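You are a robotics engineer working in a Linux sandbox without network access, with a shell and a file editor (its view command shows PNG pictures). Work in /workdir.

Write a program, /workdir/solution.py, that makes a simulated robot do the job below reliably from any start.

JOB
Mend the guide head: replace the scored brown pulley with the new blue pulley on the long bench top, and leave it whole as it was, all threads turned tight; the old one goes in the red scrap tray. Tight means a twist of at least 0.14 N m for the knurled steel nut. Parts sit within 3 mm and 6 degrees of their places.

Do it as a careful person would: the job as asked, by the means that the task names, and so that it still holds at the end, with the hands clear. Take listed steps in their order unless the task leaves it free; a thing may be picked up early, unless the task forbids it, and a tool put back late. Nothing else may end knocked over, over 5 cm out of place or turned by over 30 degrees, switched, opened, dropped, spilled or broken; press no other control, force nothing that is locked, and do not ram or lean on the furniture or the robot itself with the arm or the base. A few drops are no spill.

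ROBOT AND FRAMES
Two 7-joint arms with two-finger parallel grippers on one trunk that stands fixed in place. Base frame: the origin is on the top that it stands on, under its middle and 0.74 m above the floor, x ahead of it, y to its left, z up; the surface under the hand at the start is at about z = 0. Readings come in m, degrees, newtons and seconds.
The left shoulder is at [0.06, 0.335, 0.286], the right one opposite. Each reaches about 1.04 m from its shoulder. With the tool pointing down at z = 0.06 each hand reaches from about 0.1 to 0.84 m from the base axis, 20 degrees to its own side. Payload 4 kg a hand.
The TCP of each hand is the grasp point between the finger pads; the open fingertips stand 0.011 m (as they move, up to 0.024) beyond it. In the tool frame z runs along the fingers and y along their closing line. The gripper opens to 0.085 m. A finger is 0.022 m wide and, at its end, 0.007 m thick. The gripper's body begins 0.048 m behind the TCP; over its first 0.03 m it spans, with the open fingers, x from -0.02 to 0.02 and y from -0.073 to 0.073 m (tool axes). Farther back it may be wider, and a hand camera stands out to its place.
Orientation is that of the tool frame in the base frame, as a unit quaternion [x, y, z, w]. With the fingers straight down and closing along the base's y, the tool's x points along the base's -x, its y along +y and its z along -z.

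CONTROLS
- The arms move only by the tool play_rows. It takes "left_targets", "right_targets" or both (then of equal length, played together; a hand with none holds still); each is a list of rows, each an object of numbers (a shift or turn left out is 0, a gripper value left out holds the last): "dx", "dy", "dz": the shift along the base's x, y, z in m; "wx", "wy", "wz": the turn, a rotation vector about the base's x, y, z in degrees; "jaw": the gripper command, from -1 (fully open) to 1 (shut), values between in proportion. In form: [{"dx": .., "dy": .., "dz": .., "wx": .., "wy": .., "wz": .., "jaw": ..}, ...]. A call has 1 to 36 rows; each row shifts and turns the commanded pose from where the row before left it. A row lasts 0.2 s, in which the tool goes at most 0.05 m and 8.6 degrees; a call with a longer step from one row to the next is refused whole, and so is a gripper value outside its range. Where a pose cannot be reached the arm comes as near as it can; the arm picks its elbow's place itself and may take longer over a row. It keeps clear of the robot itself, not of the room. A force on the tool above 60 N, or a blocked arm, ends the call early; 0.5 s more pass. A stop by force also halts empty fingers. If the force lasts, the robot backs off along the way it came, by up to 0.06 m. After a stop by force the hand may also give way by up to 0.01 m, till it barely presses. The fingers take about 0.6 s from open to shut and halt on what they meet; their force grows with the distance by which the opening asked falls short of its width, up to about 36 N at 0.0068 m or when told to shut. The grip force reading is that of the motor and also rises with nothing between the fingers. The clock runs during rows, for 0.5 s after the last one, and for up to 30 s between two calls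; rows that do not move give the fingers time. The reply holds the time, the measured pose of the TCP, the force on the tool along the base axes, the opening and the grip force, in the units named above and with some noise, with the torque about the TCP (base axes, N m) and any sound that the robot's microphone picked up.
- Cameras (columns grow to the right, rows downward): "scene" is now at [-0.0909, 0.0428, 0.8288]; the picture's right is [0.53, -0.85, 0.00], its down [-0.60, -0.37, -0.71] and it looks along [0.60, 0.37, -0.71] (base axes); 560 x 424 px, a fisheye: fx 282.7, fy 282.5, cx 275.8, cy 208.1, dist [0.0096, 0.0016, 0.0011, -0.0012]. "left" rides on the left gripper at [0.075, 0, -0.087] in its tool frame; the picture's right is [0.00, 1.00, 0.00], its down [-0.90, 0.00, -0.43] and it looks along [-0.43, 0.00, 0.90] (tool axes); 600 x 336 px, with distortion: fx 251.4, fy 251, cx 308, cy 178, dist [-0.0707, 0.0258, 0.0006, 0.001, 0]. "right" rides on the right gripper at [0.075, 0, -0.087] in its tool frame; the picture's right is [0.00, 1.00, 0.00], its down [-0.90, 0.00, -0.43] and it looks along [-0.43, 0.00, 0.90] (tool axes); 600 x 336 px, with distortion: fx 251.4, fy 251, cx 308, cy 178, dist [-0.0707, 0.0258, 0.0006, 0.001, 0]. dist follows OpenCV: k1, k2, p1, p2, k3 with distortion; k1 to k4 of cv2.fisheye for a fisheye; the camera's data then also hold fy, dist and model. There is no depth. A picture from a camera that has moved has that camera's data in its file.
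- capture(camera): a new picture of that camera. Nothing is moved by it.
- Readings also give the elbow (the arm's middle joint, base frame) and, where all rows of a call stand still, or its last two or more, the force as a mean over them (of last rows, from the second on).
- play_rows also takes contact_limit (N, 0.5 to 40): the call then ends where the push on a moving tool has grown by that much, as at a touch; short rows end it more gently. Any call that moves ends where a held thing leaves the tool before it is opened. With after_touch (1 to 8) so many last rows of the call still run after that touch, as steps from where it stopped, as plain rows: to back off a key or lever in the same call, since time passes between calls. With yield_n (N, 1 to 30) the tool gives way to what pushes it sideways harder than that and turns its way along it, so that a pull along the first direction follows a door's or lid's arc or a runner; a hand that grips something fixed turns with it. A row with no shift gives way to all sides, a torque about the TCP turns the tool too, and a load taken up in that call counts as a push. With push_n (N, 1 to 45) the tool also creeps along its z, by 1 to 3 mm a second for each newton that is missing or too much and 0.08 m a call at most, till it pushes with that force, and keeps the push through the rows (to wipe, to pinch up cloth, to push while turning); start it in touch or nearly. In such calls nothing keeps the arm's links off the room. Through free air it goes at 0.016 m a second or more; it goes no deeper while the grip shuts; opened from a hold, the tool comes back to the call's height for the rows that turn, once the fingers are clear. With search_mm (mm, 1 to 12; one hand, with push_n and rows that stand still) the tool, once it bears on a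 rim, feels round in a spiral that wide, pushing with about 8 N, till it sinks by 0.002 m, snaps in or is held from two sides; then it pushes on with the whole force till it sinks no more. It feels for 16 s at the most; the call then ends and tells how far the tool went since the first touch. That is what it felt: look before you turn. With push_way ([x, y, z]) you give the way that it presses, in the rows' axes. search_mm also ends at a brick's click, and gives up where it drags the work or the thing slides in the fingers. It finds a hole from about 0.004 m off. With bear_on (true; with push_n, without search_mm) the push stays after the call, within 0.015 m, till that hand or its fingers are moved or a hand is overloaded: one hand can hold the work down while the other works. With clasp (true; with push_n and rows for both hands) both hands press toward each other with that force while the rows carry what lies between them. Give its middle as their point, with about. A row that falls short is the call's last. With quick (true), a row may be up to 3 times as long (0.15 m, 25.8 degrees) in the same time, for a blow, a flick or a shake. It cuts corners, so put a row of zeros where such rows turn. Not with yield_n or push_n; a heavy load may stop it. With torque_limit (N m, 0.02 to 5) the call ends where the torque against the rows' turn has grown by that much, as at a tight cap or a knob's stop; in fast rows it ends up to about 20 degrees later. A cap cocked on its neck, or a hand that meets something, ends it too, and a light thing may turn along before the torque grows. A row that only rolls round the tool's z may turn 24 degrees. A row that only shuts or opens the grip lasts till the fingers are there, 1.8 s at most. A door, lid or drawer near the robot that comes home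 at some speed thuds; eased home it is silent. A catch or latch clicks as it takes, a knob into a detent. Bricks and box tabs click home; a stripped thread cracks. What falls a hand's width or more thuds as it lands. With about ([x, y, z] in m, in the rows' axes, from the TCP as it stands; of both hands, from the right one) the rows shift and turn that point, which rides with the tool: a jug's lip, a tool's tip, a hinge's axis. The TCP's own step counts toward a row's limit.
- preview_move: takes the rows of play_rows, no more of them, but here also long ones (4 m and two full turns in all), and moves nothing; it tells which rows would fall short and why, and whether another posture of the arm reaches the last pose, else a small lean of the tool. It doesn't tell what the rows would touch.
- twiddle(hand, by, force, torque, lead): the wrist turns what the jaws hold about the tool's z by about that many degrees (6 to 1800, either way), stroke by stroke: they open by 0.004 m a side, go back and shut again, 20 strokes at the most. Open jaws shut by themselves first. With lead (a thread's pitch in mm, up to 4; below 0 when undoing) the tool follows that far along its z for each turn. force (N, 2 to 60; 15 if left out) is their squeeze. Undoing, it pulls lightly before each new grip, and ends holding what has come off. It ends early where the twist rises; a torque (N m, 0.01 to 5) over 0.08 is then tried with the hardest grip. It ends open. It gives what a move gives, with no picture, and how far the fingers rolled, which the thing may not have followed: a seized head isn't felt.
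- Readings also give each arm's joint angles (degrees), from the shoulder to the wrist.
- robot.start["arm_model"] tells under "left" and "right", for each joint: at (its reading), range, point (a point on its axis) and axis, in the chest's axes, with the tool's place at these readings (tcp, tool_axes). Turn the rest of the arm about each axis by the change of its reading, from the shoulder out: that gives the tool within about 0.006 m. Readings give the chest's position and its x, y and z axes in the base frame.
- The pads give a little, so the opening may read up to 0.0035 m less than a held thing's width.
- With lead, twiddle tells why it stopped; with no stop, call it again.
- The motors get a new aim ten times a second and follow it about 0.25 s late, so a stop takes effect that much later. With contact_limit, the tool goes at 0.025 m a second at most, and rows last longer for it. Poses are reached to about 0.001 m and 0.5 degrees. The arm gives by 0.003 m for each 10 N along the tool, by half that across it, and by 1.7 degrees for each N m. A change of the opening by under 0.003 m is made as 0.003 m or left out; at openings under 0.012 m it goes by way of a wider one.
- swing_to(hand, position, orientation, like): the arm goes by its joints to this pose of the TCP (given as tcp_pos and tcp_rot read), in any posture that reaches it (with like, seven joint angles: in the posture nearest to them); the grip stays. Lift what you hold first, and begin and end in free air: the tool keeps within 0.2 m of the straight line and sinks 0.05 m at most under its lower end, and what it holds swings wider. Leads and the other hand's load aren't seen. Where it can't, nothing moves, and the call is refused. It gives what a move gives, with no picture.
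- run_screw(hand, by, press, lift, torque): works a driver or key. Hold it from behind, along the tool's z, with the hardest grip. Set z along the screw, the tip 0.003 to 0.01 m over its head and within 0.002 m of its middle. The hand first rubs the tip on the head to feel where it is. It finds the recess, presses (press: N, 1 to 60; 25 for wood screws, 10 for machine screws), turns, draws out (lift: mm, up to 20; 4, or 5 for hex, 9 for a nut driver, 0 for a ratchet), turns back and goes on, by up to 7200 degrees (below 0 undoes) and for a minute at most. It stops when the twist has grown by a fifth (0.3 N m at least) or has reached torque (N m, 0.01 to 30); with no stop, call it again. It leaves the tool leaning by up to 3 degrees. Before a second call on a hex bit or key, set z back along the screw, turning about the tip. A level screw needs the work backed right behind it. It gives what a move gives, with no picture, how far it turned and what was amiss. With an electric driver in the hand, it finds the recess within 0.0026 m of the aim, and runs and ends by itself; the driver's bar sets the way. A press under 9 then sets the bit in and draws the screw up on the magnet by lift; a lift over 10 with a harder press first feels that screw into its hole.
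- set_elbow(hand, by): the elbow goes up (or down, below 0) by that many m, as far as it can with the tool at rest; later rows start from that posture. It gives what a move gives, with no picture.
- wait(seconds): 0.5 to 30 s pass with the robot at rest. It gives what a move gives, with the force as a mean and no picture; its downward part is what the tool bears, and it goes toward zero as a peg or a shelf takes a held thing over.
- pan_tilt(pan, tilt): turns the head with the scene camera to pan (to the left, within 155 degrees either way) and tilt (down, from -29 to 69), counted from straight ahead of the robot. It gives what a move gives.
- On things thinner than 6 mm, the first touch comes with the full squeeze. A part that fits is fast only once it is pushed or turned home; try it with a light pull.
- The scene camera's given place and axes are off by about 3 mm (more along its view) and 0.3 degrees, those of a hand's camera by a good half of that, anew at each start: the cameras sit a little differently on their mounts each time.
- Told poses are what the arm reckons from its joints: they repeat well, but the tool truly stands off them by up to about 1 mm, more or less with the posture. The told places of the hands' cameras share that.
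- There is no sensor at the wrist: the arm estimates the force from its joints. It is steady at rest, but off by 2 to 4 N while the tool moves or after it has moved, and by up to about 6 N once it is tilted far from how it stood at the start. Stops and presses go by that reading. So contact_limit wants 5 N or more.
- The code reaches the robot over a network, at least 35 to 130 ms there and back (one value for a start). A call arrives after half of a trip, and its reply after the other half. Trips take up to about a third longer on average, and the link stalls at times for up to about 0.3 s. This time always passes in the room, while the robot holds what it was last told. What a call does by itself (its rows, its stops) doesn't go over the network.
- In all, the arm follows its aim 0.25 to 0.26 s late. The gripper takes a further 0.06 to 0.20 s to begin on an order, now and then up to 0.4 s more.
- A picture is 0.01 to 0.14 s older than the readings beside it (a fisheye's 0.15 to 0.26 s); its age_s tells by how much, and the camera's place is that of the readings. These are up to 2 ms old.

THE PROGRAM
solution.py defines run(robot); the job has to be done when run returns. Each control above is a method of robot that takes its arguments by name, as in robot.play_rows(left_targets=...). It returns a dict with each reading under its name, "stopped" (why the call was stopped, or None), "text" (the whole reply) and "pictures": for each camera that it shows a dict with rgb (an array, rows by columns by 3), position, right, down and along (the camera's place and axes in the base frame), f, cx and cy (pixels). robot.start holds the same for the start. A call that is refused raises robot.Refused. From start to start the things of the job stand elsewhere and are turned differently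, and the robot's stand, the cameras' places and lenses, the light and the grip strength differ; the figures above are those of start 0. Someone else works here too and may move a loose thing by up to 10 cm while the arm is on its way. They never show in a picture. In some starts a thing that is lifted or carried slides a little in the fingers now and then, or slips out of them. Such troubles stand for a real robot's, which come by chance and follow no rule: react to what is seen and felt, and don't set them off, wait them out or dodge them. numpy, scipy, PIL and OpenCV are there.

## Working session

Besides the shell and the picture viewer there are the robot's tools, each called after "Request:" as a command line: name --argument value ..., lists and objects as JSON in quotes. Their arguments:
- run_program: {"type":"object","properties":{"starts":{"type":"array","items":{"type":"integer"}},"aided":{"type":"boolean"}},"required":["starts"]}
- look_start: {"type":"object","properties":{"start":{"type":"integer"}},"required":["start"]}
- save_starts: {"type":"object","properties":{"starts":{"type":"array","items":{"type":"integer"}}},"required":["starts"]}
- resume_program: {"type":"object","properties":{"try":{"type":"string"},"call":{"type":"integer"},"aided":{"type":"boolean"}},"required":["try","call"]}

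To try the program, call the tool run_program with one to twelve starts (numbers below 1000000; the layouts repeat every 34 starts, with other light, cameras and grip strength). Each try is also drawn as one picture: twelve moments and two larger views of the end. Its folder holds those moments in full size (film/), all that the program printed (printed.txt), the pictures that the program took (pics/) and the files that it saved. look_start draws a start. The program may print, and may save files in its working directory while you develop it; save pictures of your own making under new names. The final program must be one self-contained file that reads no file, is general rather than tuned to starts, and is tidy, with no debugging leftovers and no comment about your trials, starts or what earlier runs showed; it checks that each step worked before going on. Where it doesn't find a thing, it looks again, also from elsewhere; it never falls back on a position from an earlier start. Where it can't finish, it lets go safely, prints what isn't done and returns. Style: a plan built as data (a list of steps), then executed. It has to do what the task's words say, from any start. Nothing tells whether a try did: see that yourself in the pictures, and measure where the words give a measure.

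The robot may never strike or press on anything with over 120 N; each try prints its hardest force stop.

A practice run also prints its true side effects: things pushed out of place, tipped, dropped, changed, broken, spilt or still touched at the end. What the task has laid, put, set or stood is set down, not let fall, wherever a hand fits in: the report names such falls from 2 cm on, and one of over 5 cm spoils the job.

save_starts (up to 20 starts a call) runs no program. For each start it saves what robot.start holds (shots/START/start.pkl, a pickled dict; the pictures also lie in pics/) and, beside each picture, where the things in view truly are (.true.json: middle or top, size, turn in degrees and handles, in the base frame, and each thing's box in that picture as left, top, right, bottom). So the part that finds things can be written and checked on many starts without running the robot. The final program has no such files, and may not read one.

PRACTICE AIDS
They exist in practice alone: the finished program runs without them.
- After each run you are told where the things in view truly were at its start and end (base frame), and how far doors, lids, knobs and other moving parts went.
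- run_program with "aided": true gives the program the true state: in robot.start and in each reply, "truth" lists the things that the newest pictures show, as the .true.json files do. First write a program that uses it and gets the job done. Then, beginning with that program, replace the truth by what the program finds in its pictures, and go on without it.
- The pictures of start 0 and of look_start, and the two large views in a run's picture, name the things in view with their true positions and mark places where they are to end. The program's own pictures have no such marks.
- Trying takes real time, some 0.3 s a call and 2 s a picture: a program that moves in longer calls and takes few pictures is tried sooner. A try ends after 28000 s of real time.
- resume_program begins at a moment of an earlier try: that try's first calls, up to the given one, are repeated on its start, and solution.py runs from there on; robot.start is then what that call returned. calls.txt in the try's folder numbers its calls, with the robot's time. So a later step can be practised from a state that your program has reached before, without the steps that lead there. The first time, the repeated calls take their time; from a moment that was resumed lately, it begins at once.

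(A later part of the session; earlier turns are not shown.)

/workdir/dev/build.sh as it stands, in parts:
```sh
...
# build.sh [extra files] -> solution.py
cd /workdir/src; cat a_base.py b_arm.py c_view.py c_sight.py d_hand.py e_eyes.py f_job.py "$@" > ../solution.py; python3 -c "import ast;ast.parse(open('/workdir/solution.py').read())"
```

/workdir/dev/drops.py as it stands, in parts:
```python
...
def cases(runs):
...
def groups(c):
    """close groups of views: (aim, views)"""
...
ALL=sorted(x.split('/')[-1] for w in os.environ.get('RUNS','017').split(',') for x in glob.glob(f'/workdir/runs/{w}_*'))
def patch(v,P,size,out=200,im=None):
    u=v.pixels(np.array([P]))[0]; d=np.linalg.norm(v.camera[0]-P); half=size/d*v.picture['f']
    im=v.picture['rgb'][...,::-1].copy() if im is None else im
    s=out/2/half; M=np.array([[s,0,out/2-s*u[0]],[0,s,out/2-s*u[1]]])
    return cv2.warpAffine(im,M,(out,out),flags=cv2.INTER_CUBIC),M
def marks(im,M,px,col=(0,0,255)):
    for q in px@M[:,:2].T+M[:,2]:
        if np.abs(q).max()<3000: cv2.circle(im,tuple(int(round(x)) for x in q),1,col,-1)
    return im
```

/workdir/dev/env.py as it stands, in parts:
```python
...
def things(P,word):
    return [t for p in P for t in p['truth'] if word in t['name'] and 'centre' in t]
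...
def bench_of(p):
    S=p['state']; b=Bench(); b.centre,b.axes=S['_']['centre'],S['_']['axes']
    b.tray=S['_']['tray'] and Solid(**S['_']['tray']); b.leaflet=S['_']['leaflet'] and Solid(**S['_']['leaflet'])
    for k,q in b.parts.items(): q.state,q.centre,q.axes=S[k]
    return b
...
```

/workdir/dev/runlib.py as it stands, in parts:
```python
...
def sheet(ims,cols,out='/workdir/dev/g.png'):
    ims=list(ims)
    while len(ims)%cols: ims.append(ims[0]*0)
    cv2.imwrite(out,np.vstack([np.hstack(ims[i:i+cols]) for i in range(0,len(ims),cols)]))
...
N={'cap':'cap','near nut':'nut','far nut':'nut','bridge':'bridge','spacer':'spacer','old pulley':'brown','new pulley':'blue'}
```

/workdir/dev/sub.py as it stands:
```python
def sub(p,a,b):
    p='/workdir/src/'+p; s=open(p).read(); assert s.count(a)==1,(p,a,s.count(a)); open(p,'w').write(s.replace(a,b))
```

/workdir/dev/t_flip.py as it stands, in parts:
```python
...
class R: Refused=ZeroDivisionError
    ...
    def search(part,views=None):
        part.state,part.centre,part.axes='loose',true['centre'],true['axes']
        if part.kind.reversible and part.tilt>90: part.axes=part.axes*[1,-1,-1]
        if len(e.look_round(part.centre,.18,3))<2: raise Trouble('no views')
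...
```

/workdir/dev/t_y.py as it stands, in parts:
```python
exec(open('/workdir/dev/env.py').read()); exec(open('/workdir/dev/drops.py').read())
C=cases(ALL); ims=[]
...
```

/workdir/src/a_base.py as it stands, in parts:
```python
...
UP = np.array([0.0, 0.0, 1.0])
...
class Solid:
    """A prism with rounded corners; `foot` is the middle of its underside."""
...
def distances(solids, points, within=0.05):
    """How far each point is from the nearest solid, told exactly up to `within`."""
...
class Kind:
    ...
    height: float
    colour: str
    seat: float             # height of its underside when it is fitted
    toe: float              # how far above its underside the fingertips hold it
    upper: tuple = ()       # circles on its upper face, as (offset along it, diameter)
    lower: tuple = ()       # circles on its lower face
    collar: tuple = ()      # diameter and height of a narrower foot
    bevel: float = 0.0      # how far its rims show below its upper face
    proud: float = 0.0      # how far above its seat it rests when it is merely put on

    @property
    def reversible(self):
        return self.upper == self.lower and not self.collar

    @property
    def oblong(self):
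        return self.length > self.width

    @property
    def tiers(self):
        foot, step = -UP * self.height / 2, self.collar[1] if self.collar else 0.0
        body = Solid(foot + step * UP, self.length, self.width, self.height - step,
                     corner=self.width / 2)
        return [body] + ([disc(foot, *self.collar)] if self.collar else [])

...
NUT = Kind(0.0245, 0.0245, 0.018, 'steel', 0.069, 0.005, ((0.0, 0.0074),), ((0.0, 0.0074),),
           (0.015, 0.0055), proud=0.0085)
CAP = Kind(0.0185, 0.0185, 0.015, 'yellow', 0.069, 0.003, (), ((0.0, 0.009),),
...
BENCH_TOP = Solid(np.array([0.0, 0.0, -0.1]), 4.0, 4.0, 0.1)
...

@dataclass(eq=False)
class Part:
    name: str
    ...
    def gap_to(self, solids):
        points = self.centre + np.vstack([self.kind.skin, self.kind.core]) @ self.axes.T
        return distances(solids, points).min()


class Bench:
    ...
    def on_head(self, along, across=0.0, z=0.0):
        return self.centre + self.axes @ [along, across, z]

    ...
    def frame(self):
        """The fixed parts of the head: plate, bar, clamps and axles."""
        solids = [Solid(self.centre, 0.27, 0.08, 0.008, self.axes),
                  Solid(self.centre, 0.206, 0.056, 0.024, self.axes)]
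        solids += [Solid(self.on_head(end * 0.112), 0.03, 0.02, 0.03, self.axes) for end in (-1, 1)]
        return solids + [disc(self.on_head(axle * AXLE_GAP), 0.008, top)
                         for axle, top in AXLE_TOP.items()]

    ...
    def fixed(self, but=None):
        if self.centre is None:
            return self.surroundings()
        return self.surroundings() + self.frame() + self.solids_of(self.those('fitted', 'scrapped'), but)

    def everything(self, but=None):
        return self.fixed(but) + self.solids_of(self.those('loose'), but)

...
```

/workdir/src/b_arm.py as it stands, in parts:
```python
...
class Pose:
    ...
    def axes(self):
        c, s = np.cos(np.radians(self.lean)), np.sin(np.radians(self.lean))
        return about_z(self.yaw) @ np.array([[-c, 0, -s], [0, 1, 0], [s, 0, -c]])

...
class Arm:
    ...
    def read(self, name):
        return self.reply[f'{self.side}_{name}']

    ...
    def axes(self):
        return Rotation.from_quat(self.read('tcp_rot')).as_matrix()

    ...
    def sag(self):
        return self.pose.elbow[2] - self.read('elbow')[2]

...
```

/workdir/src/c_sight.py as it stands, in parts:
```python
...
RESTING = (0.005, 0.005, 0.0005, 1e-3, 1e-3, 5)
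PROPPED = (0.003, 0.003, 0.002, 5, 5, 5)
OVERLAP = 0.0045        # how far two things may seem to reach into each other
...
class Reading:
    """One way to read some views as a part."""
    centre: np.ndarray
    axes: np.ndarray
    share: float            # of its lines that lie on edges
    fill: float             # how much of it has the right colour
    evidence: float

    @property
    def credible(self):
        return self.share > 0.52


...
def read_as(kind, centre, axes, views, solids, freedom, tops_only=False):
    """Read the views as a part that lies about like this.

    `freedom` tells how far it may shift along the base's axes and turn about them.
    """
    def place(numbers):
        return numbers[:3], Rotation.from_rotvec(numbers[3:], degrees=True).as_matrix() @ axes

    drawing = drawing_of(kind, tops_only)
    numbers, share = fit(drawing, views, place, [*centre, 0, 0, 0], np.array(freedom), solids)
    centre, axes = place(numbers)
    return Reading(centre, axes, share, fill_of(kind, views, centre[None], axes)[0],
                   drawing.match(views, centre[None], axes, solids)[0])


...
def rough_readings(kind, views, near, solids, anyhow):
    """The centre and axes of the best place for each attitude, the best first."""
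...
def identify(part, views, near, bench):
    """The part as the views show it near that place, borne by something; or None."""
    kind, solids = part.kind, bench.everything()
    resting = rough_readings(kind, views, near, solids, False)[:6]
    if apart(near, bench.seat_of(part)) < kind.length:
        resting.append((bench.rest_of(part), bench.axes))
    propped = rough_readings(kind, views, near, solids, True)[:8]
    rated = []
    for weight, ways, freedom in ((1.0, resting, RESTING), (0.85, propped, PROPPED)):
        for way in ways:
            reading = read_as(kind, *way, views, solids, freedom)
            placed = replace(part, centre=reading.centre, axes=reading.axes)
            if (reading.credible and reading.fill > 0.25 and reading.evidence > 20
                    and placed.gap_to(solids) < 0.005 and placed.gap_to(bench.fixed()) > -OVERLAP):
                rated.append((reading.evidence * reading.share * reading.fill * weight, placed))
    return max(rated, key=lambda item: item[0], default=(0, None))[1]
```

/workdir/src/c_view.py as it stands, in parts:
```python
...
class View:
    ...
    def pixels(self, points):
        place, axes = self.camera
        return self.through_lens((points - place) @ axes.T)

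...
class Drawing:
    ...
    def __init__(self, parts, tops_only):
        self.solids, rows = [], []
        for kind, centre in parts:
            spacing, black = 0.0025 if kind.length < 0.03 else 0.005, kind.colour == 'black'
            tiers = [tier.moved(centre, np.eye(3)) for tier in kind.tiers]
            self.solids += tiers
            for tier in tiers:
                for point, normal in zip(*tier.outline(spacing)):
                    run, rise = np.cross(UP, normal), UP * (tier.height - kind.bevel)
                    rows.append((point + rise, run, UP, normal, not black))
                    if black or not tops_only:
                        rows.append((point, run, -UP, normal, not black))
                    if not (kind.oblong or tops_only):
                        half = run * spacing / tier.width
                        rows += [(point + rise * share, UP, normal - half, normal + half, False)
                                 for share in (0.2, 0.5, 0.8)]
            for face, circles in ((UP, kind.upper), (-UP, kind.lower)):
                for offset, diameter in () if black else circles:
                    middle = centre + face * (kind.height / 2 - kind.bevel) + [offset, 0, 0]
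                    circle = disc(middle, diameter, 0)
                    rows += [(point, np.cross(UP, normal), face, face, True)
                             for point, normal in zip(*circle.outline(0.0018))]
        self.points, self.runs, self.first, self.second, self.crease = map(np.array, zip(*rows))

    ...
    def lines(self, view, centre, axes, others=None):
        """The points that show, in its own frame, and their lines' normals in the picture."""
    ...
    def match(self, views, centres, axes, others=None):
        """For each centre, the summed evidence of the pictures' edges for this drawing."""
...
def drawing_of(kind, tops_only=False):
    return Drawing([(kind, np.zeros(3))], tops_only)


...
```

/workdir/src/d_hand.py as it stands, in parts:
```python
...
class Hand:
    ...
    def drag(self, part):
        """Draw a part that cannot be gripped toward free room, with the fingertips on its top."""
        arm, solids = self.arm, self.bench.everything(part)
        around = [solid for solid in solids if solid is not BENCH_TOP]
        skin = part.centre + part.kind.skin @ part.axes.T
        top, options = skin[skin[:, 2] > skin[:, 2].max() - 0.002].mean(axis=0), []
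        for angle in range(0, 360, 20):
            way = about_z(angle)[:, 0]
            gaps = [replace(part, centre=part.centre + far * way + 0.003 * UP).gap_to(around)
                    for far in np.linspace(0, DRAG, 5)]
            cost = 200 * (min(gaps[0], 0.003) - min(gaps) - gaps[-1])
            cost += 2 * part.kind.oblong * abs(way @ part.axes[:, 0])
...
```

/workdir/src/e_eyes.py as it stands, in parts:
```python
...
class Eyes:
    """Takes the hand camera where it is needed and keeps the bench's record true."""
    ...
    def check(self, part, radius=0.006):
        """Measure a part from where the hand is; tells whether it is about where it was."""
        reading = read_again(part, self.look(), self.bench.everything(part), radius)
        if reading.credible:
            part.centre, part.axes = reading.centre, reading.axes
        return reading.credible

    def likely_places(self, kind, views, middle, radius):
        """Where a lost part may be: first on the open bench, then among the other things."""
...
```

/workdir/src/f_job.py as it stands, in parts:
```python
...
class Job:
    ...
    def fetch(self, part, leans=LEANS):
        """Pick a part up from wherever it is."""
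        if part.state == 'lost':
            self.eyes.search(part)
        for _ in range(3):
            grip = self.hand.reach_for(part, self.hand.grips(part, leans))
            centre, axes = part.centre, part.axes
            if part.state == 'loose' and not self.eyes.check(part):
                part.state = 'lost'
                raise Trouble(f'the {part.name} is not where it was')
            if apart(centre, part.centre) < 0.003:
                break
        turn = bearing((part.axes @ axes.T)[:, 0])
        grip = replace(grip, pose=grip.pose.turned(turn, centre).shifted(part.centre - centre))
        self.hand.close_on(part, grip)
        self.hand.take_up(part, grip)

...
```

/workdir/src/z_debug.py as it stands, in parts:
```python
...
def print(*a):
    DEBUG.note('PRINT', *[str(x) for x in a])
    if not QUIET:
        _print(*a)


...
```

View /workdir/dev/g.png

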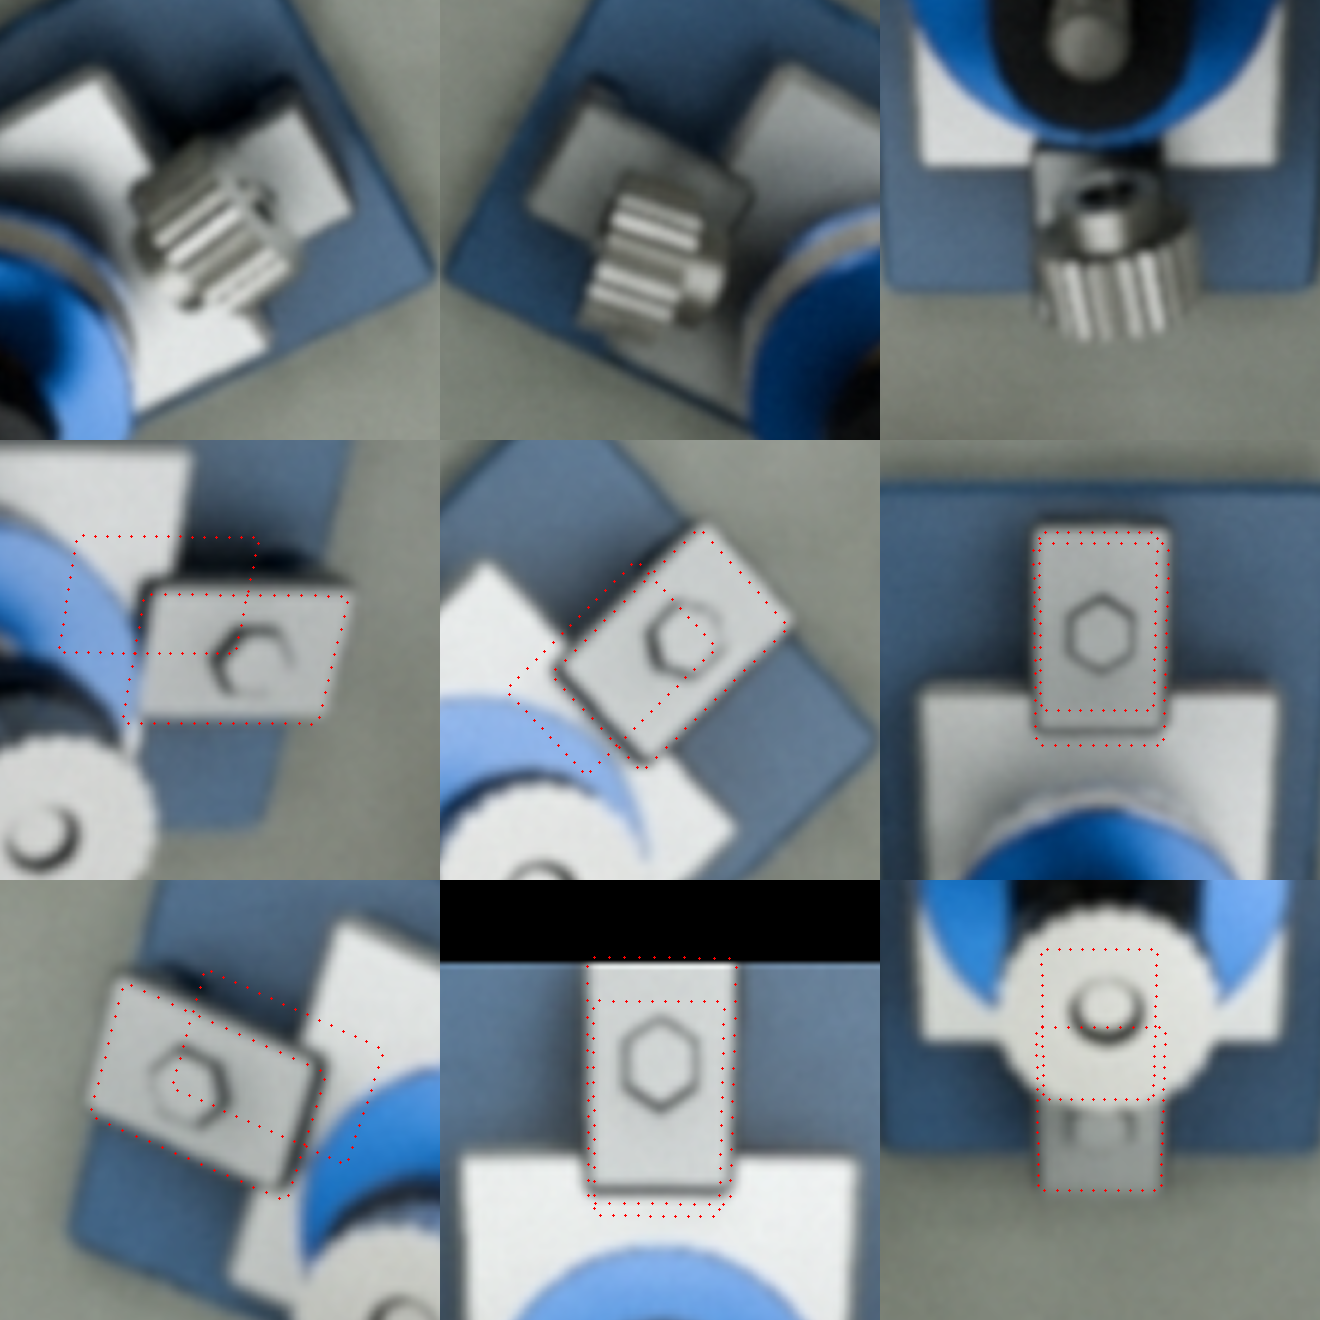

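```bash
cd /workdir && python3 - <<'E'
exec(open('/workdir/dev/sub.py').read())
sub('a_base.py','Solid(self.on_head(end * 0.112), 0.03, 0.02, 0.03, self.axes)','Solid(self.on_head(end * 0.113), 0.03, 0.02, 0.028, self.axes)')
E
cat > dev/t_z.py <<'E'
exec(open('/workdir/dev/env.py').read()); exec(open('/workdir/dev/drops.py').read())
C=cases(ALL); ims=[]
for spec in sys.argv[1:]:
    i,k=map(int,spec.split(':')); c=C[i]; b=bench_of(c['pics'][0]); part=b.parts[c['name']]; kind=part.kind
    a,d,V,_=[g for g in groups(c) if g[3]==k][0]; T=np.array(c['truth']['centre'])
    e=Eyes.__new__(Eyes); e.bench=b; solids=b.everything()
    N_=e.likely_places(kind,V,a,0.02+kind.length/2)[1][:3]; print(spec,'truth',T,c['truth']['tilt'],'near',[((n-T)*1e3).round().tolist() for n in N_])
    for near in N_[:1]+[T+[0,0,kind.height*.3]]:
        R=[read_as(kind,*w,V,solids,PROPPED) for w in rough_readings(kind,V,near,solids,True)[:8]]
        R.sort(key=lambda r:-r.evidence*r.share*r.fill)
        for r in R[:3]:
            p=replace(part,centre=r.centre,axes=r.axes); print('   ',((r.centre-T)*1e3).round(1),round(p.tilt),f'share{r.share:.2f} ev{r.evidence:.0f} fill{r.fill:.2f} gap{p.gap_to(solids):.4f}')
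        print()
    r=R[0]
    for v in V:
        im,M=patch(v,T,max(.03,kind.length*.6),300); pts,_=drawing_of(kind).lines(v,r.centre,r.axes,solids); ims.append(marks(im,M,v.pixels(r.centre+pts@r.axes.T)))
sheet(ims,3)
E
RUNS=028 python3 dev/t_z.py 15:6 15:33 16:6 16:36
```

```text
15:6 truth [0.408 0.426 0.041] 90 near [[-2.0, -2.0, 9.0], [-26.0, -20.0, 57.0]]
    [ 2.   0.1 -0.1] 143 share0.46 ev18 fill1.00 gap-0.0016
    [ 3.9 -2.5 -4.4] 85 share0.42 ev14 fill1.00 gap-0.0038
    [ 2.7  0.5 -0.2] 155 share0.36 ev15 fill1.00 gap-0.0005

    [ 2.   0.1 -0.1] 143 share0.43 ev19 fill1.00 gap-0.0017
    [ 5.9 -2.  -6.9] 89 share0.42 ev19 fill1.00 gap-0.0049
    [-0.7 -0.4 -0.4] 92 share0.48 ev11 fill1.00 gap0.0002

15:33 truth [0.408 0.426 0.041] 90 near [[-0.0, -0.0, -15.0]]
    [ -1.1  -1.4 -16.9] 173 share0.42 ev22 fill1.00 gap-0.0089
    [ -0.9  -1.6 -17.3] 169 share0.41 ev20 fill1.00 gap-0.0092
    [ -2.6  -2.9 -15.6] 160 share0.40 ev17 fill1.00 gap-0.0092

    [-0.4 -0.2 -0.3] 90 share0.53 ev23 fill1.00 gap0.0006
    [-1.6 -1.6 -1.4] 100 share0.46 ev13 fill1.00 gap-0.0019
    [-1.2  0.1 -8.4] 53 share0.40 ev12 fill1.00 gap-0.0072

16:6 truth [0.252 0.269 0.041] 90 near [[2.0, -1.0, -3.0]]
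    [ -2.3  -5.6 -11.1] 104 share0.38 ev17 fill1.00 gap-0.0069
    [ -6.5  -1.1 -14.3] 34 share0.42 ev12 fill1.00 gap-0.0096
    [ -5.1  -3.6 -15.6] 16 share0.42 ev11 fill1.00 gap-0.0087

    [-0.4 -0.3 -1.3] 90 share0.52 ev31 fill1.00 gap-0.0004
    [ 1.4 -1.4 -0.3] 93 share0.43 ev33 fill1.00 gap0.0001
    [ 0.3 -3.8 -4.3] 18 share0.40 ev11 fill1.00 gap-0.0021

16:36 truth [0.252 0.269 0.041] 90 near [[2.0, -1.0, -3.0], [29.0, 8.0, 45.0]]
    [ -1.1  -6.5 -14.6] 69 share0.40 ev24 fill1.00 gap-0.0094
    [ -1.4  -5.  -12.4] 37 share0.45 ev20 fill1.00 gap-0.0096
    [-1.8 -1.1  0.1] 59 share0.49 ev19 fill1.00 gap0.0009

    [-0.1 -0.5 -0.7] 90 share0.50 ev27 fill1.00 gap0.0002
    [-1.7 -1.  -0.1] 59 share0.48 ev19 fill1.00 gap0.0007
    [ 0.1 -4.2 -4.1] 37 share0.43 ev14 fill1.00 gap-0.0026
```

View /workdir/dev/g.png

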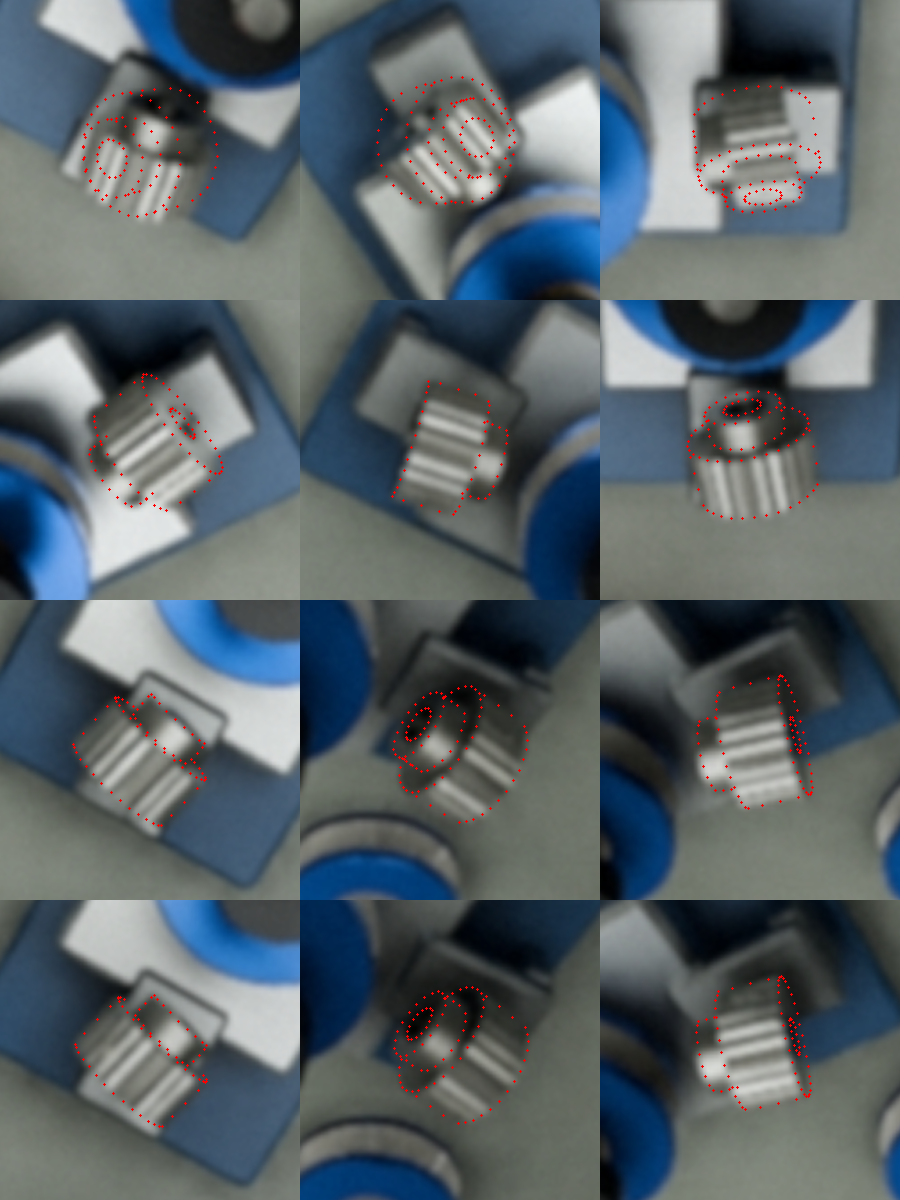

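```bash
cd /workdir && cp -r src /tmp/src_a && (RUNS=017,028 python3 dev/t_d2.py > /tmp/d2_before.txt; cat /tmp/d2_before.txt)
```

```text
7:6 bridge t17 z0.02 n2 err [ -7.4   5.  -15.3] t6 37.8s
24:27 bridge t0 z0.005 n1 err [-1.3  0.4  2.9] t27 20.3s
49:3 near nut t49 z0.012 n3 None 13.4s
49:30 near nut t49 z0.012 n1 err [-18.7 -22.   -0.8] t90 4.0s
62:3 bridge t58 z0.013 n1 err [ 3.7 -1.  -7.8] t0 17.3s
62:6 bridge t58 z0.013 n1 err [ 4.2 -0.4 -8.1] t0 17.7s
63:27 spacer t90 z0.008 n1 None 1.5s
66:3 old pulley t0 z0.027 n1 None 4.4s
66:24 old pulley t0 z0.027 n1 None 4.4s
71:6 far nut t90 z0.041 n2 None 8.8s
71:33 far nut t90 z0.041 n1 None 4.2s
72:6 near nut t90 z0.041 n1 None 4.8s
72:36 near nut t90 z0.041 n2 None 8.9s
77:3 cap t90 z0.009 n1 err [ 0.4 -0.9  1. ] t101 2.0s
87:3 cap t90 z0.009 n1 err [ 0.  -1.2  0.3] t98 2.4s
114:3 cap t90 z0.009 n1 err [ 0.   0.3 -0.8] t76 2.5s
16 of 110
```

```bash
cd /workdir && diff -r src /tmp/src_a; cat /tmp/d2_before.txt | tail -3; grep -n "clamp\|0.113" src/a_base.py; tail -5 solution.py
```

```text
87:3 cap t90 z0.009 n1 err [ 0.  -1.2  0.3] t98 2.4s
114:3 cap t90 z0.009 n1 err [ 0.   0.3 -0.8] t76 2.5s
16 of 110
275:        """The fixed parts of the head: plate, bar, clamps and axles."""
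278:        solids += [Solid(self.on_head(end * 0.113), 0.03, 0.02, 0.028, self.axes) for end in (-1, 1)]
        import traceback
        DEBUG.note(traceback.format_exc())
        _print(traceback.format_exc()[-700:])
    finally:
        DEBUG.save()
```

```bash
cd /workdir && python3 - <<'E'
exec(open('/workdir/dev/sub.py').read())
sub('c_view.py','''                        rows += [(point + rise * share, UP, normal - half, normal + half, False)
                                 for share in (0.2, 0.5, 0.8)]
''','''                        rows += [(point + rise * share, UP, normal - half, normal + half, False)
                                 for share in (0.2, 0.5, 0.8)]
                    if kind.knurled and tier is tiers[0] and not tops_only:
                        rows += [(point + rise * share, UP, 0.2 * normal, 0.2 * normal, True)
                                 for share in (0.3, 0.7)]
''')
sub('a_base.py','''    proud: float = 0.0      # how far above its seat it rests when it is merely put on
''','''    proud: float = 0.0      # how far above its seat it rests when it is merely put on
    knurled: bool = False
''')
sub('a_base.py','(0.015, 0.0055), proud=0.0085)','(0.015, 0.0055), proud=0.0085, knurled=True)')
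sub('c_sight.py','''    propped = rough_readings(''','''    while distances(bench.fixed(), near) < kind.height / 2 and near[2] < 0.1:
        near = near + 0.003 * UP
    propped = rough_readings(''')
E
RUNS=028 python3 dev/t_z.py 15:6 15:33 16:6 16:36 | grep -v '^$'; RUNS=028 python3 dev/t_d2.py 15 16
```

```text
15:6 truth [0.408 0.426 0.041] 90 near [[-2.0, -2.0, 9.0], [-26.0, -20.0, 57.0]]
    [-1.1 -0.7 -0.5] 95 share0.47 ev25 fill1.00 gap-0.0004
    [ 1.2 -1.7  0.2] 92 share0.42 ev27 fill1.00 gap0.0007
    [3.1 4.6 0.4] 91 share0.41 ev18 fill1.00 gap0.0010
    [-0.6 -0.4 -0.6] 92 share0.50 ev30 fill1.00 gap-0.0002
    [ 2.5  4.  -0.7] 87 share0.43 ev21 fill1.00 gap-0.0001
    [-3.3  0.7  2.4] 100 share0.41 ev22 fill1.00 gap0.0018
15:33 truth [0.408 0.426 0.041] 90 near [[-0.0, -0.0, -15.0]]
    [ -1.1  -1.4 -16.9] 173 share0.42 ev22 fill1.00 gap-0.0089
    [ -0.9  -1.5 -17.3] 171 share0.40 ev20 fill1.00 gap-0.0086
    [ -2.6  -2.8 -15.8] 159 share0.38 ev17 fill1.00 gap-0.0093
    [-0.4 -0.3  0.1] 90 share0.51 ev39 fill1.00 gap0.0009
    [-1.7 -1.5 -1.3] 99 share0.47 ev28 fill1.00 gap-0.0017
    [ 1.9  3.3 -1.5] 83 share0.42 ev24 fill1.00 gap-0.0011
16:6 truth [0.252 0.269 0.041] 90 near [[2.0, -1.0, -3.0]]
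    [-0.2  0.2 -1.4] 92 share0.48 ev53 fill1.00 gap-0.0009
    [ 2.3 -2.8 -2. ] 94 share0.38 ev25 fill1.00 gap-0.0018
    [-4.8 -3.6 -1.4] 91 share0.41 ev20 fill1.00 gap-0.0007
    [-0.3 -0.4 -1. ] 90 share0.50 ev45 fill1.00 gap-0.0001
    [ 1.4 -1.5 -0.4] 93 share0.40 ev39 fill1.00 gap-0.0001
    [-4.8 -3.6 -0.6] 91 share0.42 ev24 fill1.00 gap0.0001
16:36 truth [0.252 0.269 0.041] 90 near [[2.0, -1.0, -3.0], [29.0, 8.0, 45.0]]
    [-0.3 -0.1 -1.2] 89 share0.52 ev43 fill1.00 gap-0.0004
    [-4.7 -3.9 -0.1] 92 share0.44 ev20 fill1.00 gap0.0004
    [ -3.3  -5.9 -11.8] 139 share0.39 ev17 fill1.00 gap-0.0082
    [ 0.  -0.4 -0.6] 90 share0.52 ev41 fill1.00 gap0.0002
    [ 1.6 -1.7 -0.4] 92 share0.44 ev36 fill1.00 gap0.0001
    [-4.6 -3.7 -0.3] 90 share0.43 ev22 fill1.00 gap0.0005
15:6 far nut t90 z0.041 n2 None 8.6s
15:33 far nut t90 z0.041 n1 None 4.4s
16:6 near nut t90 z0.041 n1 None 4.5s
3 of 4
```

```bash
cd /workdir && cat > dev/t_d8.py <<'E'
# best geometrically possible readings, right and wrong, for choosing the acceptance rule
exec(open('/workdir/dev/env.py').read()); exec(open('/workdir/dev/drops.py').read())
from multiprocessing import Pool
C=cases(ALL); WORD=sys.argv[1]
def one(i):
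    c=C[i]; out=[]
    if WORD not in c['name']: return []
    for a,d,V,k in groups(c):
        if d>0.3: continue
        b=bench_of(c['pics'][0]); part=b.parts[c['name']]; kind=part.kind; solids=b.everything()
        T=things(c['pics'][k:k+3],N[c['name']])
        e=Eyes.__new__(Eyes); e.bench=b
        for j,near in enumerate(e.likely_places(kind,V,a,0.02+kind.length/2)[1][:2]):
            R=[]
            def spy(*a,**kw):
                R.append(_read(*a,**kw)); return R[-1]
            globals()['read_as']=spy
            identify(part,V,near,b)
            G=[(r,replace(part,centre=r.centre,axes=r.axes)) for r in R]
            G=[(r,p) for r,p in G if p.gap_to(solids)<.005 and p.gap_to(b.fixed())>-OVERLAP]
            if not G: continue
            r,p=max(G,key=lambda g:g[0].evidence*g[0].share*g[0].fill)
            t=min(T,key=lambda t:np.linalg.norm(t['centre']-r.centre)) if T else None
            err=np.linalg.norm(t['centre']-r.centre) if t else 9
            out.append((err<.004 and abs(t['tilt']-p.tilt)<12,round(r.share,2),round(r.evidence),round(r.fill,2),round(err*1e3),round(p.tilt),t and t['tilt'],round(r.centre[2],3),f'{i}:{k}.{j}'))
    return out
_read=read_as
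with Pool(2) as p: O=sum(p.imap(one,range(len(C))),[])
pickle.dump(O,open('/tmp/d8.pkl','wb'))
for good in (True,False):
    L=sorted([o[1:] for o in O if o[0]==good],key=lambda o:o[0]*o[1]*(1 if good else -1))
    print('RIGHT' if good else 'WRONG',len(L))
    for l in L[:16]: print('  ',*l)
E
time RUNS=017,028 timeout 570 python3 dev/t_d8.py nut
```

```text
real	9m30.009s
user	0m0.574s
sys	0m0.063s
```

```bash
cd /workdir && pkill -f t_d8; RUNS=017,028 python3 dev/t_d8.py nut > /tmp/d8.txt 2>&1; cat /tmp/d8.txt
```

```text
Still running in the background as job /tmp/bash_jobs.1000/8a3648c6f1e4 (pid 8357).
```

```bash
cat /tmp/d8.txt
```

```text
RIGHT 31
   0.64 13 1.0 1 90 90 0.011 49:3.1
   0.47 25 1.0 1 95 90 0.04 71:6.0
   0.69 21 1.0 1 90 90 0.011 49:12.1
   0.59 25 1.0 2 179 180 0.007 98:3.0
   0.75 22 1.0 1 90 90 0.011 49:30.0
   0.52 38 1.0 1 91 90 0.041 71:33.0
   0.52 43 1.0 1 89 90 0.04 72:36.0
   0.48 53 1.0 1 92 90 0.04 72:6.0
   0.56 48 1.0 0 51 49 0.012 79:3.0
   0.62 44 1.0 1 91 90 0.013 5:23.0
   0.61 45 1.0 1 92 90 0.012 5:3.0
   0.61 47 1.0 1 90 90 0.012 105:3.0
   0.61 50 1.0 0 90 90 0.013 5:12.0
   0.61 55 1.0 1 90 90 0.012 60:3.0
   0.62 55 1.0 1 91 90 0.012 2:15.0
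   0.61 57 1.0 1 93 90 0.012 96:3.0
WRONG 215
   0.8 85 1.0 9000 178 None 0.008 82:3.0
   0.7 68 1.0 9000 90 None 0.011 83:3.0
   0.64 53 1.0 9000 90 None 0.012 90:3.0
   0.38 29 1.0 156 90 90 0.014 72:33.0
   0.33 26 1.0 3681 73 180 0.072 107:9.0
   0.4 20 1.0 49 163 90 0.038 4:6.1
   0.31 22 1.0 343 93 49 0.072 49:9.0
   0.32 20 1.0 3719 53 180 0.074 107:9.1
   0.31 19 1.0 125 93 0 0.075 30:6.0
   0.31 18 1.0 107 116 180 0.062 31:24.0
   0.38 14 1.0 386 91 49 0.084 49:6.1
   0.33 16 1.0 270 90 0 0.013 59:3.1
   0.29 18 1.0 122 90 90 0.012 71:3.0
   0.27 17 1.0 90 146 180 0.074 31:6.1
   0.35 13 1.0 43 85 0 0.084 2:9.0
   0.41 11 1.0 246 90 0 0.082 22:21.1
```

```bash
cd /workdir && python3 - <<'E'
exec(open('/workdir/dev/sub.py').read())
sub('c_sight.py','''    evidence: float

    @property
    def credible(self):
        return self.share > 0.52
''','''    evidence: float
    credible: bool
''')
sub('c_sight.py','''                   drawing.match(views, centre[None], axes, solids)[0])
''','''                   drawing.match(views, centre[None], axes, solids)[0],
                   share > (0.45 if kind.knurled and not tops_only else 0.52))
''')
sub('c_sight.py','''    rated = []
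    for weight, ways, freedom in ((1.0, resting, RESTING), (0.85, propped, PROPPED)):
        for way in ways:
            reading = read_as(kind, *way, views, solids, freedom)
            placed = replace(part, centre=reading.centre, axes=reading.axes)
            if (reading.credible and reading.fill > 0.25 and reading.evidence > 20
                    and placed.gap_to(solids) < 0.005 and placed.gap_to(bench.fixed()) > -OVERLAP):
                rated.append((reading.evidence * reading.share * reading.fill * weight, placed))
''','''    rated = []
    for way, freedom in [*product(resting, [RESTING]), *product(propped, [PROPPED])]:
        reading = read_as(kind, *way, views, solids, freedom)
        placed = replace(part, centre=reading.centre, axes=reading.axes)
        if (reading.credible and reading.fill > 0.25 and reading.evidence > 20
                and placed.gap_to(solids) < 0.005 and placed.gap_to(bench.fixed()) > -OVERLAP):
            weight = 1.0 if freedom is RESTING else 0.85 if placed.gap_to(standing(solids)) < 0.005 else 0.5
            rated.append((reading.evidence * reading.share * reading.fill * weight, placed))
''')
sub('a_base.py','''@dataclass(eq=False)
class Part:''','''def standing(solids):
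    """The solids without the bench top."""
    return [solid for solid in solids if solid is not BENCH_TOP]


@dataclass(eq=False)
class Part:''')
s=open('src/d_hand.py').read()
s=s.replace("around = [solid for solid in solids if solid is not BENCH_TOP]","around = standing(solids)")
open('src/d_hand.py','w').write(s)
sub('f_job.py','''        if part.state == 'lost':
            self.eyes.search(part)
        for _ in range(3):''','''        sought = part.state == 'lost'
        if sought:
            self.eyes.search(part)
        trusted = part.state == 'fitted' or sought and part.tilt > 1    # one view may not show it
        for _ in range(3):''')
sub('f_job.py','''            if part.state == 'loose' and not self.eyes.check(part):
''','''            if part.state == 'loose' and not self.eyes.check(part) and not trusted:
''')
sub('f_job.py',"trusted = part.state == 'fitted' or sought and part.tilt > 1    # one view may not show it","trusted = sought and part.tilt > 1      # a single view often fails on a toppled part")
E
RUNS=017,028 python3 dev/t_d2.py
```

```text
7:6 bridge t17 z0.02 n2 err [ -7.4   5.  -15.3] t6 36.1s
24:27 bridge t0 z0.005 n1 err [-1.3  0.4  2.9] t27 16.3s
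49:3 near nut t49 z0.012 n3 None 14.7s
49:30 near nut t49 z0.012 n1 err [-18.6 -22.   -0.7] t90 4.0s
62:3 bridge t58 z0.013 n1 err [ 3.7 -1.  -7.8] t0 17.4s
62:6 bridge t58 z0.013 n1 err [ 4.2 -0.4 -8.1] t0 17.7s
63:27 spacer t90 z0.008 n1 None 1.3s
66:3 old pulley t0 z0.027 n1 None 3.6s
66:24 old pulley t0 z0.027 n1 None 4.0s
9 of 110
```

```bash
cd /workdir && diff -r /tmp/src_a src | head -80; (RUNS=028 timeout 560 python3 dev/t_d2.py fake 2>&1 | tail -20)
```

```text
diff -r /tmp/src_a/a_base.py src/a_base.py
152a153
>     knurled: bool = False
198c199
<            (0.015, 0.0055), proud=0.0085)
---
>            (0.015, 0.0055), proud=0.0085, knurled=True)
208a210,214
> 
> 
> def standing(solids):
>     """The solids without the bench top."""
>     return [solid for solid in solids if solid is not BENCH_TOP]
diff -r /tmp/src_a/c_sight.py src/c_sight.py
172,175c172
< 
<     @property
<     def credible(self):
<         return self.share > 0.52
---
>     credible: bool
200c197,198
<                    drawing.match(views, centre[None], axes, solids)[0])
---
>                    drawing.match(views, centre[None], axes, solids)[0],
>                    share > (0.45 if kind.knurled and not tops_only else 0.52))
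238a237,238
>     while distances(bench.fixed(), near) < kind.height / 2 and near[2] < 0.1:
>         near = near + 0.003 * UP
241,247c241,247
<     for weight, ways, freedom in ((1.0, resting, RESTING), (0.85, propped, PROPPED)):
<         for way in ways:
<             reading = read_as(kind, *way, views, solids, freedom)
<             placed = replace(part, centre=reading.centre, axes=reading.axes)
<             if (reading.credible and reading.fill > 0.25 and reading.evidence > 20
<                     and placed.gap_to(solids) < 0.005 and placed.gap_to(bench.fixed()) > -OVERLAP):
<                 rated.append((reading.evidence * reading.share * reading.fill * weight, placed))
---
>     for way, freedom in [*product(resting, [RESTING]), *product(propped, [PROPPED])]:
>         reading = read_as(kind, *way, views, solids, freedom)
>         placed = replace(part, centre=reading.centre, axes=reading.axes)
>         if (reading.credible and reading.fill > 0.25 and reading.evidence > 20
>                 and placed.gap_to(solids) < 0.005 and placed.gap_to(bench.fixed()) > -OVERLAP):
>             weight = 1.0 if freedom is RESTING else 0.85 if placed.gap_to(standing(solids)) < 0.005 else 0.5
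>             rated.append((reading.evidence * reading.share * reading.fill * weight, placed))
diff -r /tmp/src_a/c_view.py src/c_view.py
126a127,129
>                     if kind.knurled and tier is tiers[0] and not tops_only:
>                         rows += [(point + rise * share, UP, 0.2 * normal, 0.2 * normal, True)
>                                  for share in (0.3, 0.7)]
diff -r /tmp/src_a/d_hand.py src/d_hand.py
203c203
<         around = [solid for solid in solids if solid is not BENCH_TOP]
---
>         around = standing(solids)
298c298
<         around = [solid for solid in solids if solid is not BENCH_TOP]
---
>         around = standing(solids)
diff -r /tmp/src_a/f_job.py src/f_job.py
31c31,32
<         if part.state == 'lost':
---
>         sought = part.state == 'lost'
>         if sought:
32a34
>         trusted = sought and part.tilt > 1      # a single view often fails on a toppled part
36c38
<             if part.state == 'loose' and not self.eyes.check(part):
---
>             if part.state == 'loose' and not self.eyes.check(part) and not trusted:
0 of 36
```

```bash
cd /workdir && grep -vE '^   [0-9]+ (preview)|PIC' runs/028_start10/log.txt | grep -B16 -A12 'TROUBLE.*no bare\|PRINT the cap found no bare' | cut -c1-230 | head -50; python3 - <<'E'
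import re,glob,numpy as np
J=[]
for f in glob.glob('/workdir/runs/02[78]_*/log.txt'):
    for l in open(f):
        m=re.search(r' j (\[.*?\]) el ([\d.]+) sag([-\d.]+)',l)
        if m: J.append(eval(m.group(1))+[float(m.group(2)),float(m.group(3))])
        if 'swing_to' in l or 'leant' in l or 'touch' in l and 'arm' in l: print(f[14:28],l[:260])
J=np.array(J); print(J.min(0),J.max(0))
E
```

```text
  TRUE cap err mm [0.4, -0.9, 0.9] tilt 90 est 101
RESULT <cap loose [0.3654, 0.2681, 0.0099] t101> good ([0.365, 0.269, 0.009], 90) [-0.032, -0.128, 0.009]
   70 t101.4 n16 [0.3656, 0.268, 0.0955] y-217.4 l0.1 F [1.2, -0.7, 0.6] Tz -0.25 w 0.0323 0.1 j [4, 22, -9, 128, 7, 30, 19] el 0.676 sag0.00   
 H reach_for <cap loose [0.3654, 0.2681, 0.0099] t101> -> G([0.3654, 0.2681, 0.0255] y-218 l0) w0.018 rest11 tilt90.0 False cpu0.0
 E check <cap loose [0.3648, 0.2682, 0.0099] t101> -> True cpu0.1
  TRUE cap err mm [-0.2, -0.8, 0.9] tilt 90 est 101
   72 t102.6 n2 [0.3648, 0.2687, 0.0649] y-218.8 l-0.0 F [0.6, 1.5, 1.2] Tz -0.14 w 0.0323 0.1 j [5, 27, -8, 130, 9, 24, 19] el 0.6621 sag0.00   
   73 t104.8 n8 [0.3651, 0.2687, 0.0253] y-218.8 l-0.0 F [1.3, -0.9, 1.1] Tz -0.15 w 0.0323 0.1 j [7, 33, -5, 132, 10, 15, 17] el 0.6372 sag0.00  {'contact_limit': 8} 
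   74 t106.0 n1 [0.3651, 0.2687, 0.0252] y-218.8 l-0.0 F [1.3, -0.9, 1.1] Tz -0.15 w 0.0189 45.1 j [7, 33, -5, 132, 10, 15, 17] el 0.6372 sag0.00   
 H close_on <cap loose [0.3648, 0.2682, 0.0099] t101> G([0.3648, 0.2682, 0.0255] y-218 l0) w0.018 rest11 tilt90.0 False -> None cpu0.0
   75 t107.7 n6 [0.3647, 0.2681, 0.0658] y-218.8 l-0.0 F [0.8, 0.0, -0.9] Tz -0.16 w 0.0189 44.9 j [5, 27, -8, 130, 9, 24, 19] el 0.6631 sag0.00   
   77 t111.7 n15 [0.3239, 0.2668, 0.0655] y-120.2 l11.6 F [0.9, -0.4, 0.3] Tz -0.29 w 0.0189 44.2 j [55, 27, 38, 140, -18, 16, -63] el 0.6579 sag0.01   
 H approach  -> ([0.3237, 0.2662, 0.0249] y-120 l11) cpu0.1
   78 t113.4 n3 [0.3235, 0.2665, 0.044] y-120.2 l11.5 F [0.9, 1.0, 1.4] Tz -0.14 w 0.0189 44.7 j [50, 31, 31, 141, -22, 11, -61] el 0.6459 sag0.01  {'contact_limit': 8} ["stopped in row 3 (left hand): the force on the tool changed
   79 t114.4 n9 [0.3235, 0.2665, 0.044] y-120.2 l11.5 F [0.9, 0.7, -0.4] Tz -0.18 w 0.0189 44.7 j [50, 31, 31, 142, -22, 11, -61] el 0.6459 sag0.01  {'contact_limit': 5} ["stopped in row 2 (left hand): the force on the tool change
 H lower_to ([0.3237, 0.2662, 0.0249] y-120 l11) -> 0.0191 cpu0.0
PRINT the cap found no bare bench to stand on
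   80 t115.6 n3 [0.324, 0.2663, 0.0646] y-120.2 l11.5 F [0.9, 0.2, 0.4] Tz -0.22 w 0.0189 44.7 j [55, 27, 38, 140, -19, 16, -62] el 0.658 sag0.01   
   82 t117.4 n4 [0.3098, 0.2231, 0.0649] y-119.7 l11.4 F [1.5, -0.1, 1.0] Tz -0.17 w 0.0189 44.5 j [66, 29, 41, 139, -20, 20, -70] el 0.653 sag0.01   
 H approach  -> ([0.3098, 0.2237, 0.0249] y-120 l11) cpu0.2
   83 t119.0 n3 [0.3098, 0.2237, 0.0398] y-120.2 l11.0 F [0.3, 0.3, 0.3] Tz -0.07 w 0.0189 45.2 j [60, 32, 33, 140, -25, 14, -67] el 0.6398 sag0.01  {'contact_limit': 8} 
   84 t120.9 n7 [0.3098, 0.2238, 0.0258] y-120.2 l11.0 F [0.5, 0.5, 2.3] Tz -0.17 w 0.0189 45.1 j [56, 34, 28, 140, -26, 10, -66] el 0.6309 sag0.01  {'contact_limit': 5} ["stopped in row 7 (left hand): the force on the tool change
 H lower_to ([0.3098, 0.2237, 0.0249] y-120 l11) -> 0.0009 cpu0.0
   85 t122.9 n6 [0.3097, 0.2238, 0.0965] y-120.1 l11.0 F [0.5, -0.1, 1.2] Tz -0.3 w 0.0333 0.0 j [73, 24, 49, 137, -14, 27, -74] el 0.67 sag0.01   
   87 t126.8 n12 [0.3734, 0.2884, 0.2563] y-134.8 l0.2 F [0.9, -0.3, 0.2] Tz -0.21 w 0.0851 0.0 j [115, -16, 95, 113, 18, 66, -72] el 0.6909 sag0.01   
   90 t131.2 n18 [0.3344, 0.1417, 0.2568] y-255.2 l0.3 F [2.4, 0.7, 1.1] Tz -0.27 w 0.0851 0.0 j [151, -41, 78, 111, 41, 82, -8] el 0.607 sag0.10   
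   91 t133.1 n0 [0.3342, 0.1411, 0.2567] y-255.0 l0.3 F [0.0, 1.8, -0.1] Tz -0.26 w 0.0851 0.1 j [149, -18, 101, 111, 19, 66, 20] el 0.6879 sag0.02 set_elbow {'hand': 'left', 'by': np.float64(0.086)} 
   94 t136.9 n15 [0.2267, 0.2036, 0.2562] y14.9 l-0.1 F [1.1, 0.8, 1.0] Tz -0.16 w 0.0851 0.1 j [134, -40, 54, 127, 32, 81, 72] el 0.6129 sag0.09   
   95 t139.1 n0 [0.2268, 0.2036, 0.2562] y15.1 l-0.1 F [1.3, 0.0, 0.8] Tz -0.1 w 0.0851 0.1 j [97, -18, 45, 127, 14, 67, 106] el 0.6869 sag0.01 set_elbow {'hand': 'left', 'by': np.float64(0.078)} 
028_start134/l    180 t277.5 n0 [0.3752, 0.4622, 0.3199] y-0.2 l0.2 F [-0.6, -0.1, -0.6] Tz -0.07 w 0.0852 0.0 j [0, 5, 25, 99, -2, 76, -154] el 0.7049 sag0.00 swing_to {'hand': 'left', 'position': [0.3753, 0.4624, 0.3196], 'orientation': [0.0, 1.0, 0.0, 0.0], 'like': [-0.4,
028_start1/log    64 t91.2 n0 [0.4193, 0.5517, 0.374] y-0.2 l0.1 F [0.2, 0.0, -1.0] Tz -0.01 w 0.0853 0.1 j [-9, 16, 32, 78, -8, 89, -140] el 0.69 sag0.00 swing_to {'hand': 'left', 'position': [0.4192, 0.5521, 0.3739], 'orientation': [0.001, 1.0, 0.0, 0.0], 'like': [-8.2, 15
028_start1/log    471 t939.8 n0 [0.4193, 0.5522, 0.3739] y-0.1 l-0.0 F [0.9, -0.3, 0.5] Tz -0.02 w 0.0848 0.1 j [-9, 16, 32, 78, -8, 89, -140] el 0.6901 sag0.00 swing_to {'hand': 'left', 'position': [0.4192, 0.5521, 0.3739], 'orientation': [0.001, 1.0, 0.0, 0.0], 'like': [-8
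028_start3/log    537 t1024.7 n0 [0.46, 0.4822, 0.378] y0.0 l0.2 F [-0.9, -1.2, -0.7] Tz -0.11 w 0.0852 0.2 j [11, 18, 47, 76, -13, 91, -146] el 0.6828 sag0.01 swing_to {'hand': 'left', 'position': [0.4601, 0.4826, 0.3781], 'orientation': [0.001, 1.0, 0.0, 0.0], 'like': [11.
028_start0/log    918 t1704.0 n0 [0.3774, 0.5011, 0.3757] y-0.0 l0.2 F [0.0, 0.1, 0.2] Tz -0.06 w 0.0853 0.1 j [-1, 6, 32, 88, -3, 87, -148] el 0.704 sag0.00 swing_to {'hand': 'left', 'position': [0.377, 0.501, 0.3753], 'orientation': [0.0, 1.0, 0.0, 0.0], 'like': [-2.5, 6.2
028_start18/lo    667 t1346.4 n0 [0.4004, 0.5698, 0.3085] y0.1 l0.2 F [0.8, 0.1, 0.1] Tz -0.13 w 0.0851 0.1 j [-15, 16, 28, 89, -8, 77, -137] el 0.689 sag0.00 swing_to {'hand': 'left', 'position': [0.4003, 0.5696, 0.3081], 'orientation': [0.0, 1.0, 0.0, 0.0], 'like': [-15.1,
028_start10/lo    373 t652.9 n0 [0.3891, 0.5348, 0.3109] y0.1 l-0.1 F [0.0, 0.9, 0.1] Tz -0.16 w 0.0851 0.0 j [-4, 12, 35, 94, -7, 76, -140] el 0.6971 sag0.00 swing_to {'hand': 'left', 'position': [0.3894, 0.5345, 0.3109], 'orientation': [-0.001, 1.0, 0.0, 0.0], 'like': [-4.
028_start10/lo    602 t1130.3 n0 [0.3896, 0.535, 0.3103] y0.0 l-0.0 F [1.1, 0.9, 0.3] Tz -0.18 w 0.0851 0.0 j [-4, 12, 36, 94, -8, 76, -140] el 0.696 sag0.00 swing_to {'hand': 'left', 'position': [0.3894, 0.5345, 0.3109], 'orientation': [-0.001, 1.0, 0.0, 0.0], 'like': [-4.8
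028_start2/log    42 t71.8 n0 [0.4296, 0.5039, 0.3686] y-0.3 l-0.5 F [0.0, -0.9, -0.4] Tz 0.03 w 0.0851 0.0 j [-1, 13, 32, 82, -8, 87, -146] el 0.6938 sag0.00 swing_to {'hand': 'left', 'position': [0.4296, 0.5038, 0.3685], 'orientation': [0.003, 1.0, 0.001, 0.002], 'like': [
[-171.     -73.    -143.      28.     -75.       3.    -161.       0.344
   -0.   ] [158.      83.     158.     144.      83.     112.     176.       0.7072
   0.18  ]
```

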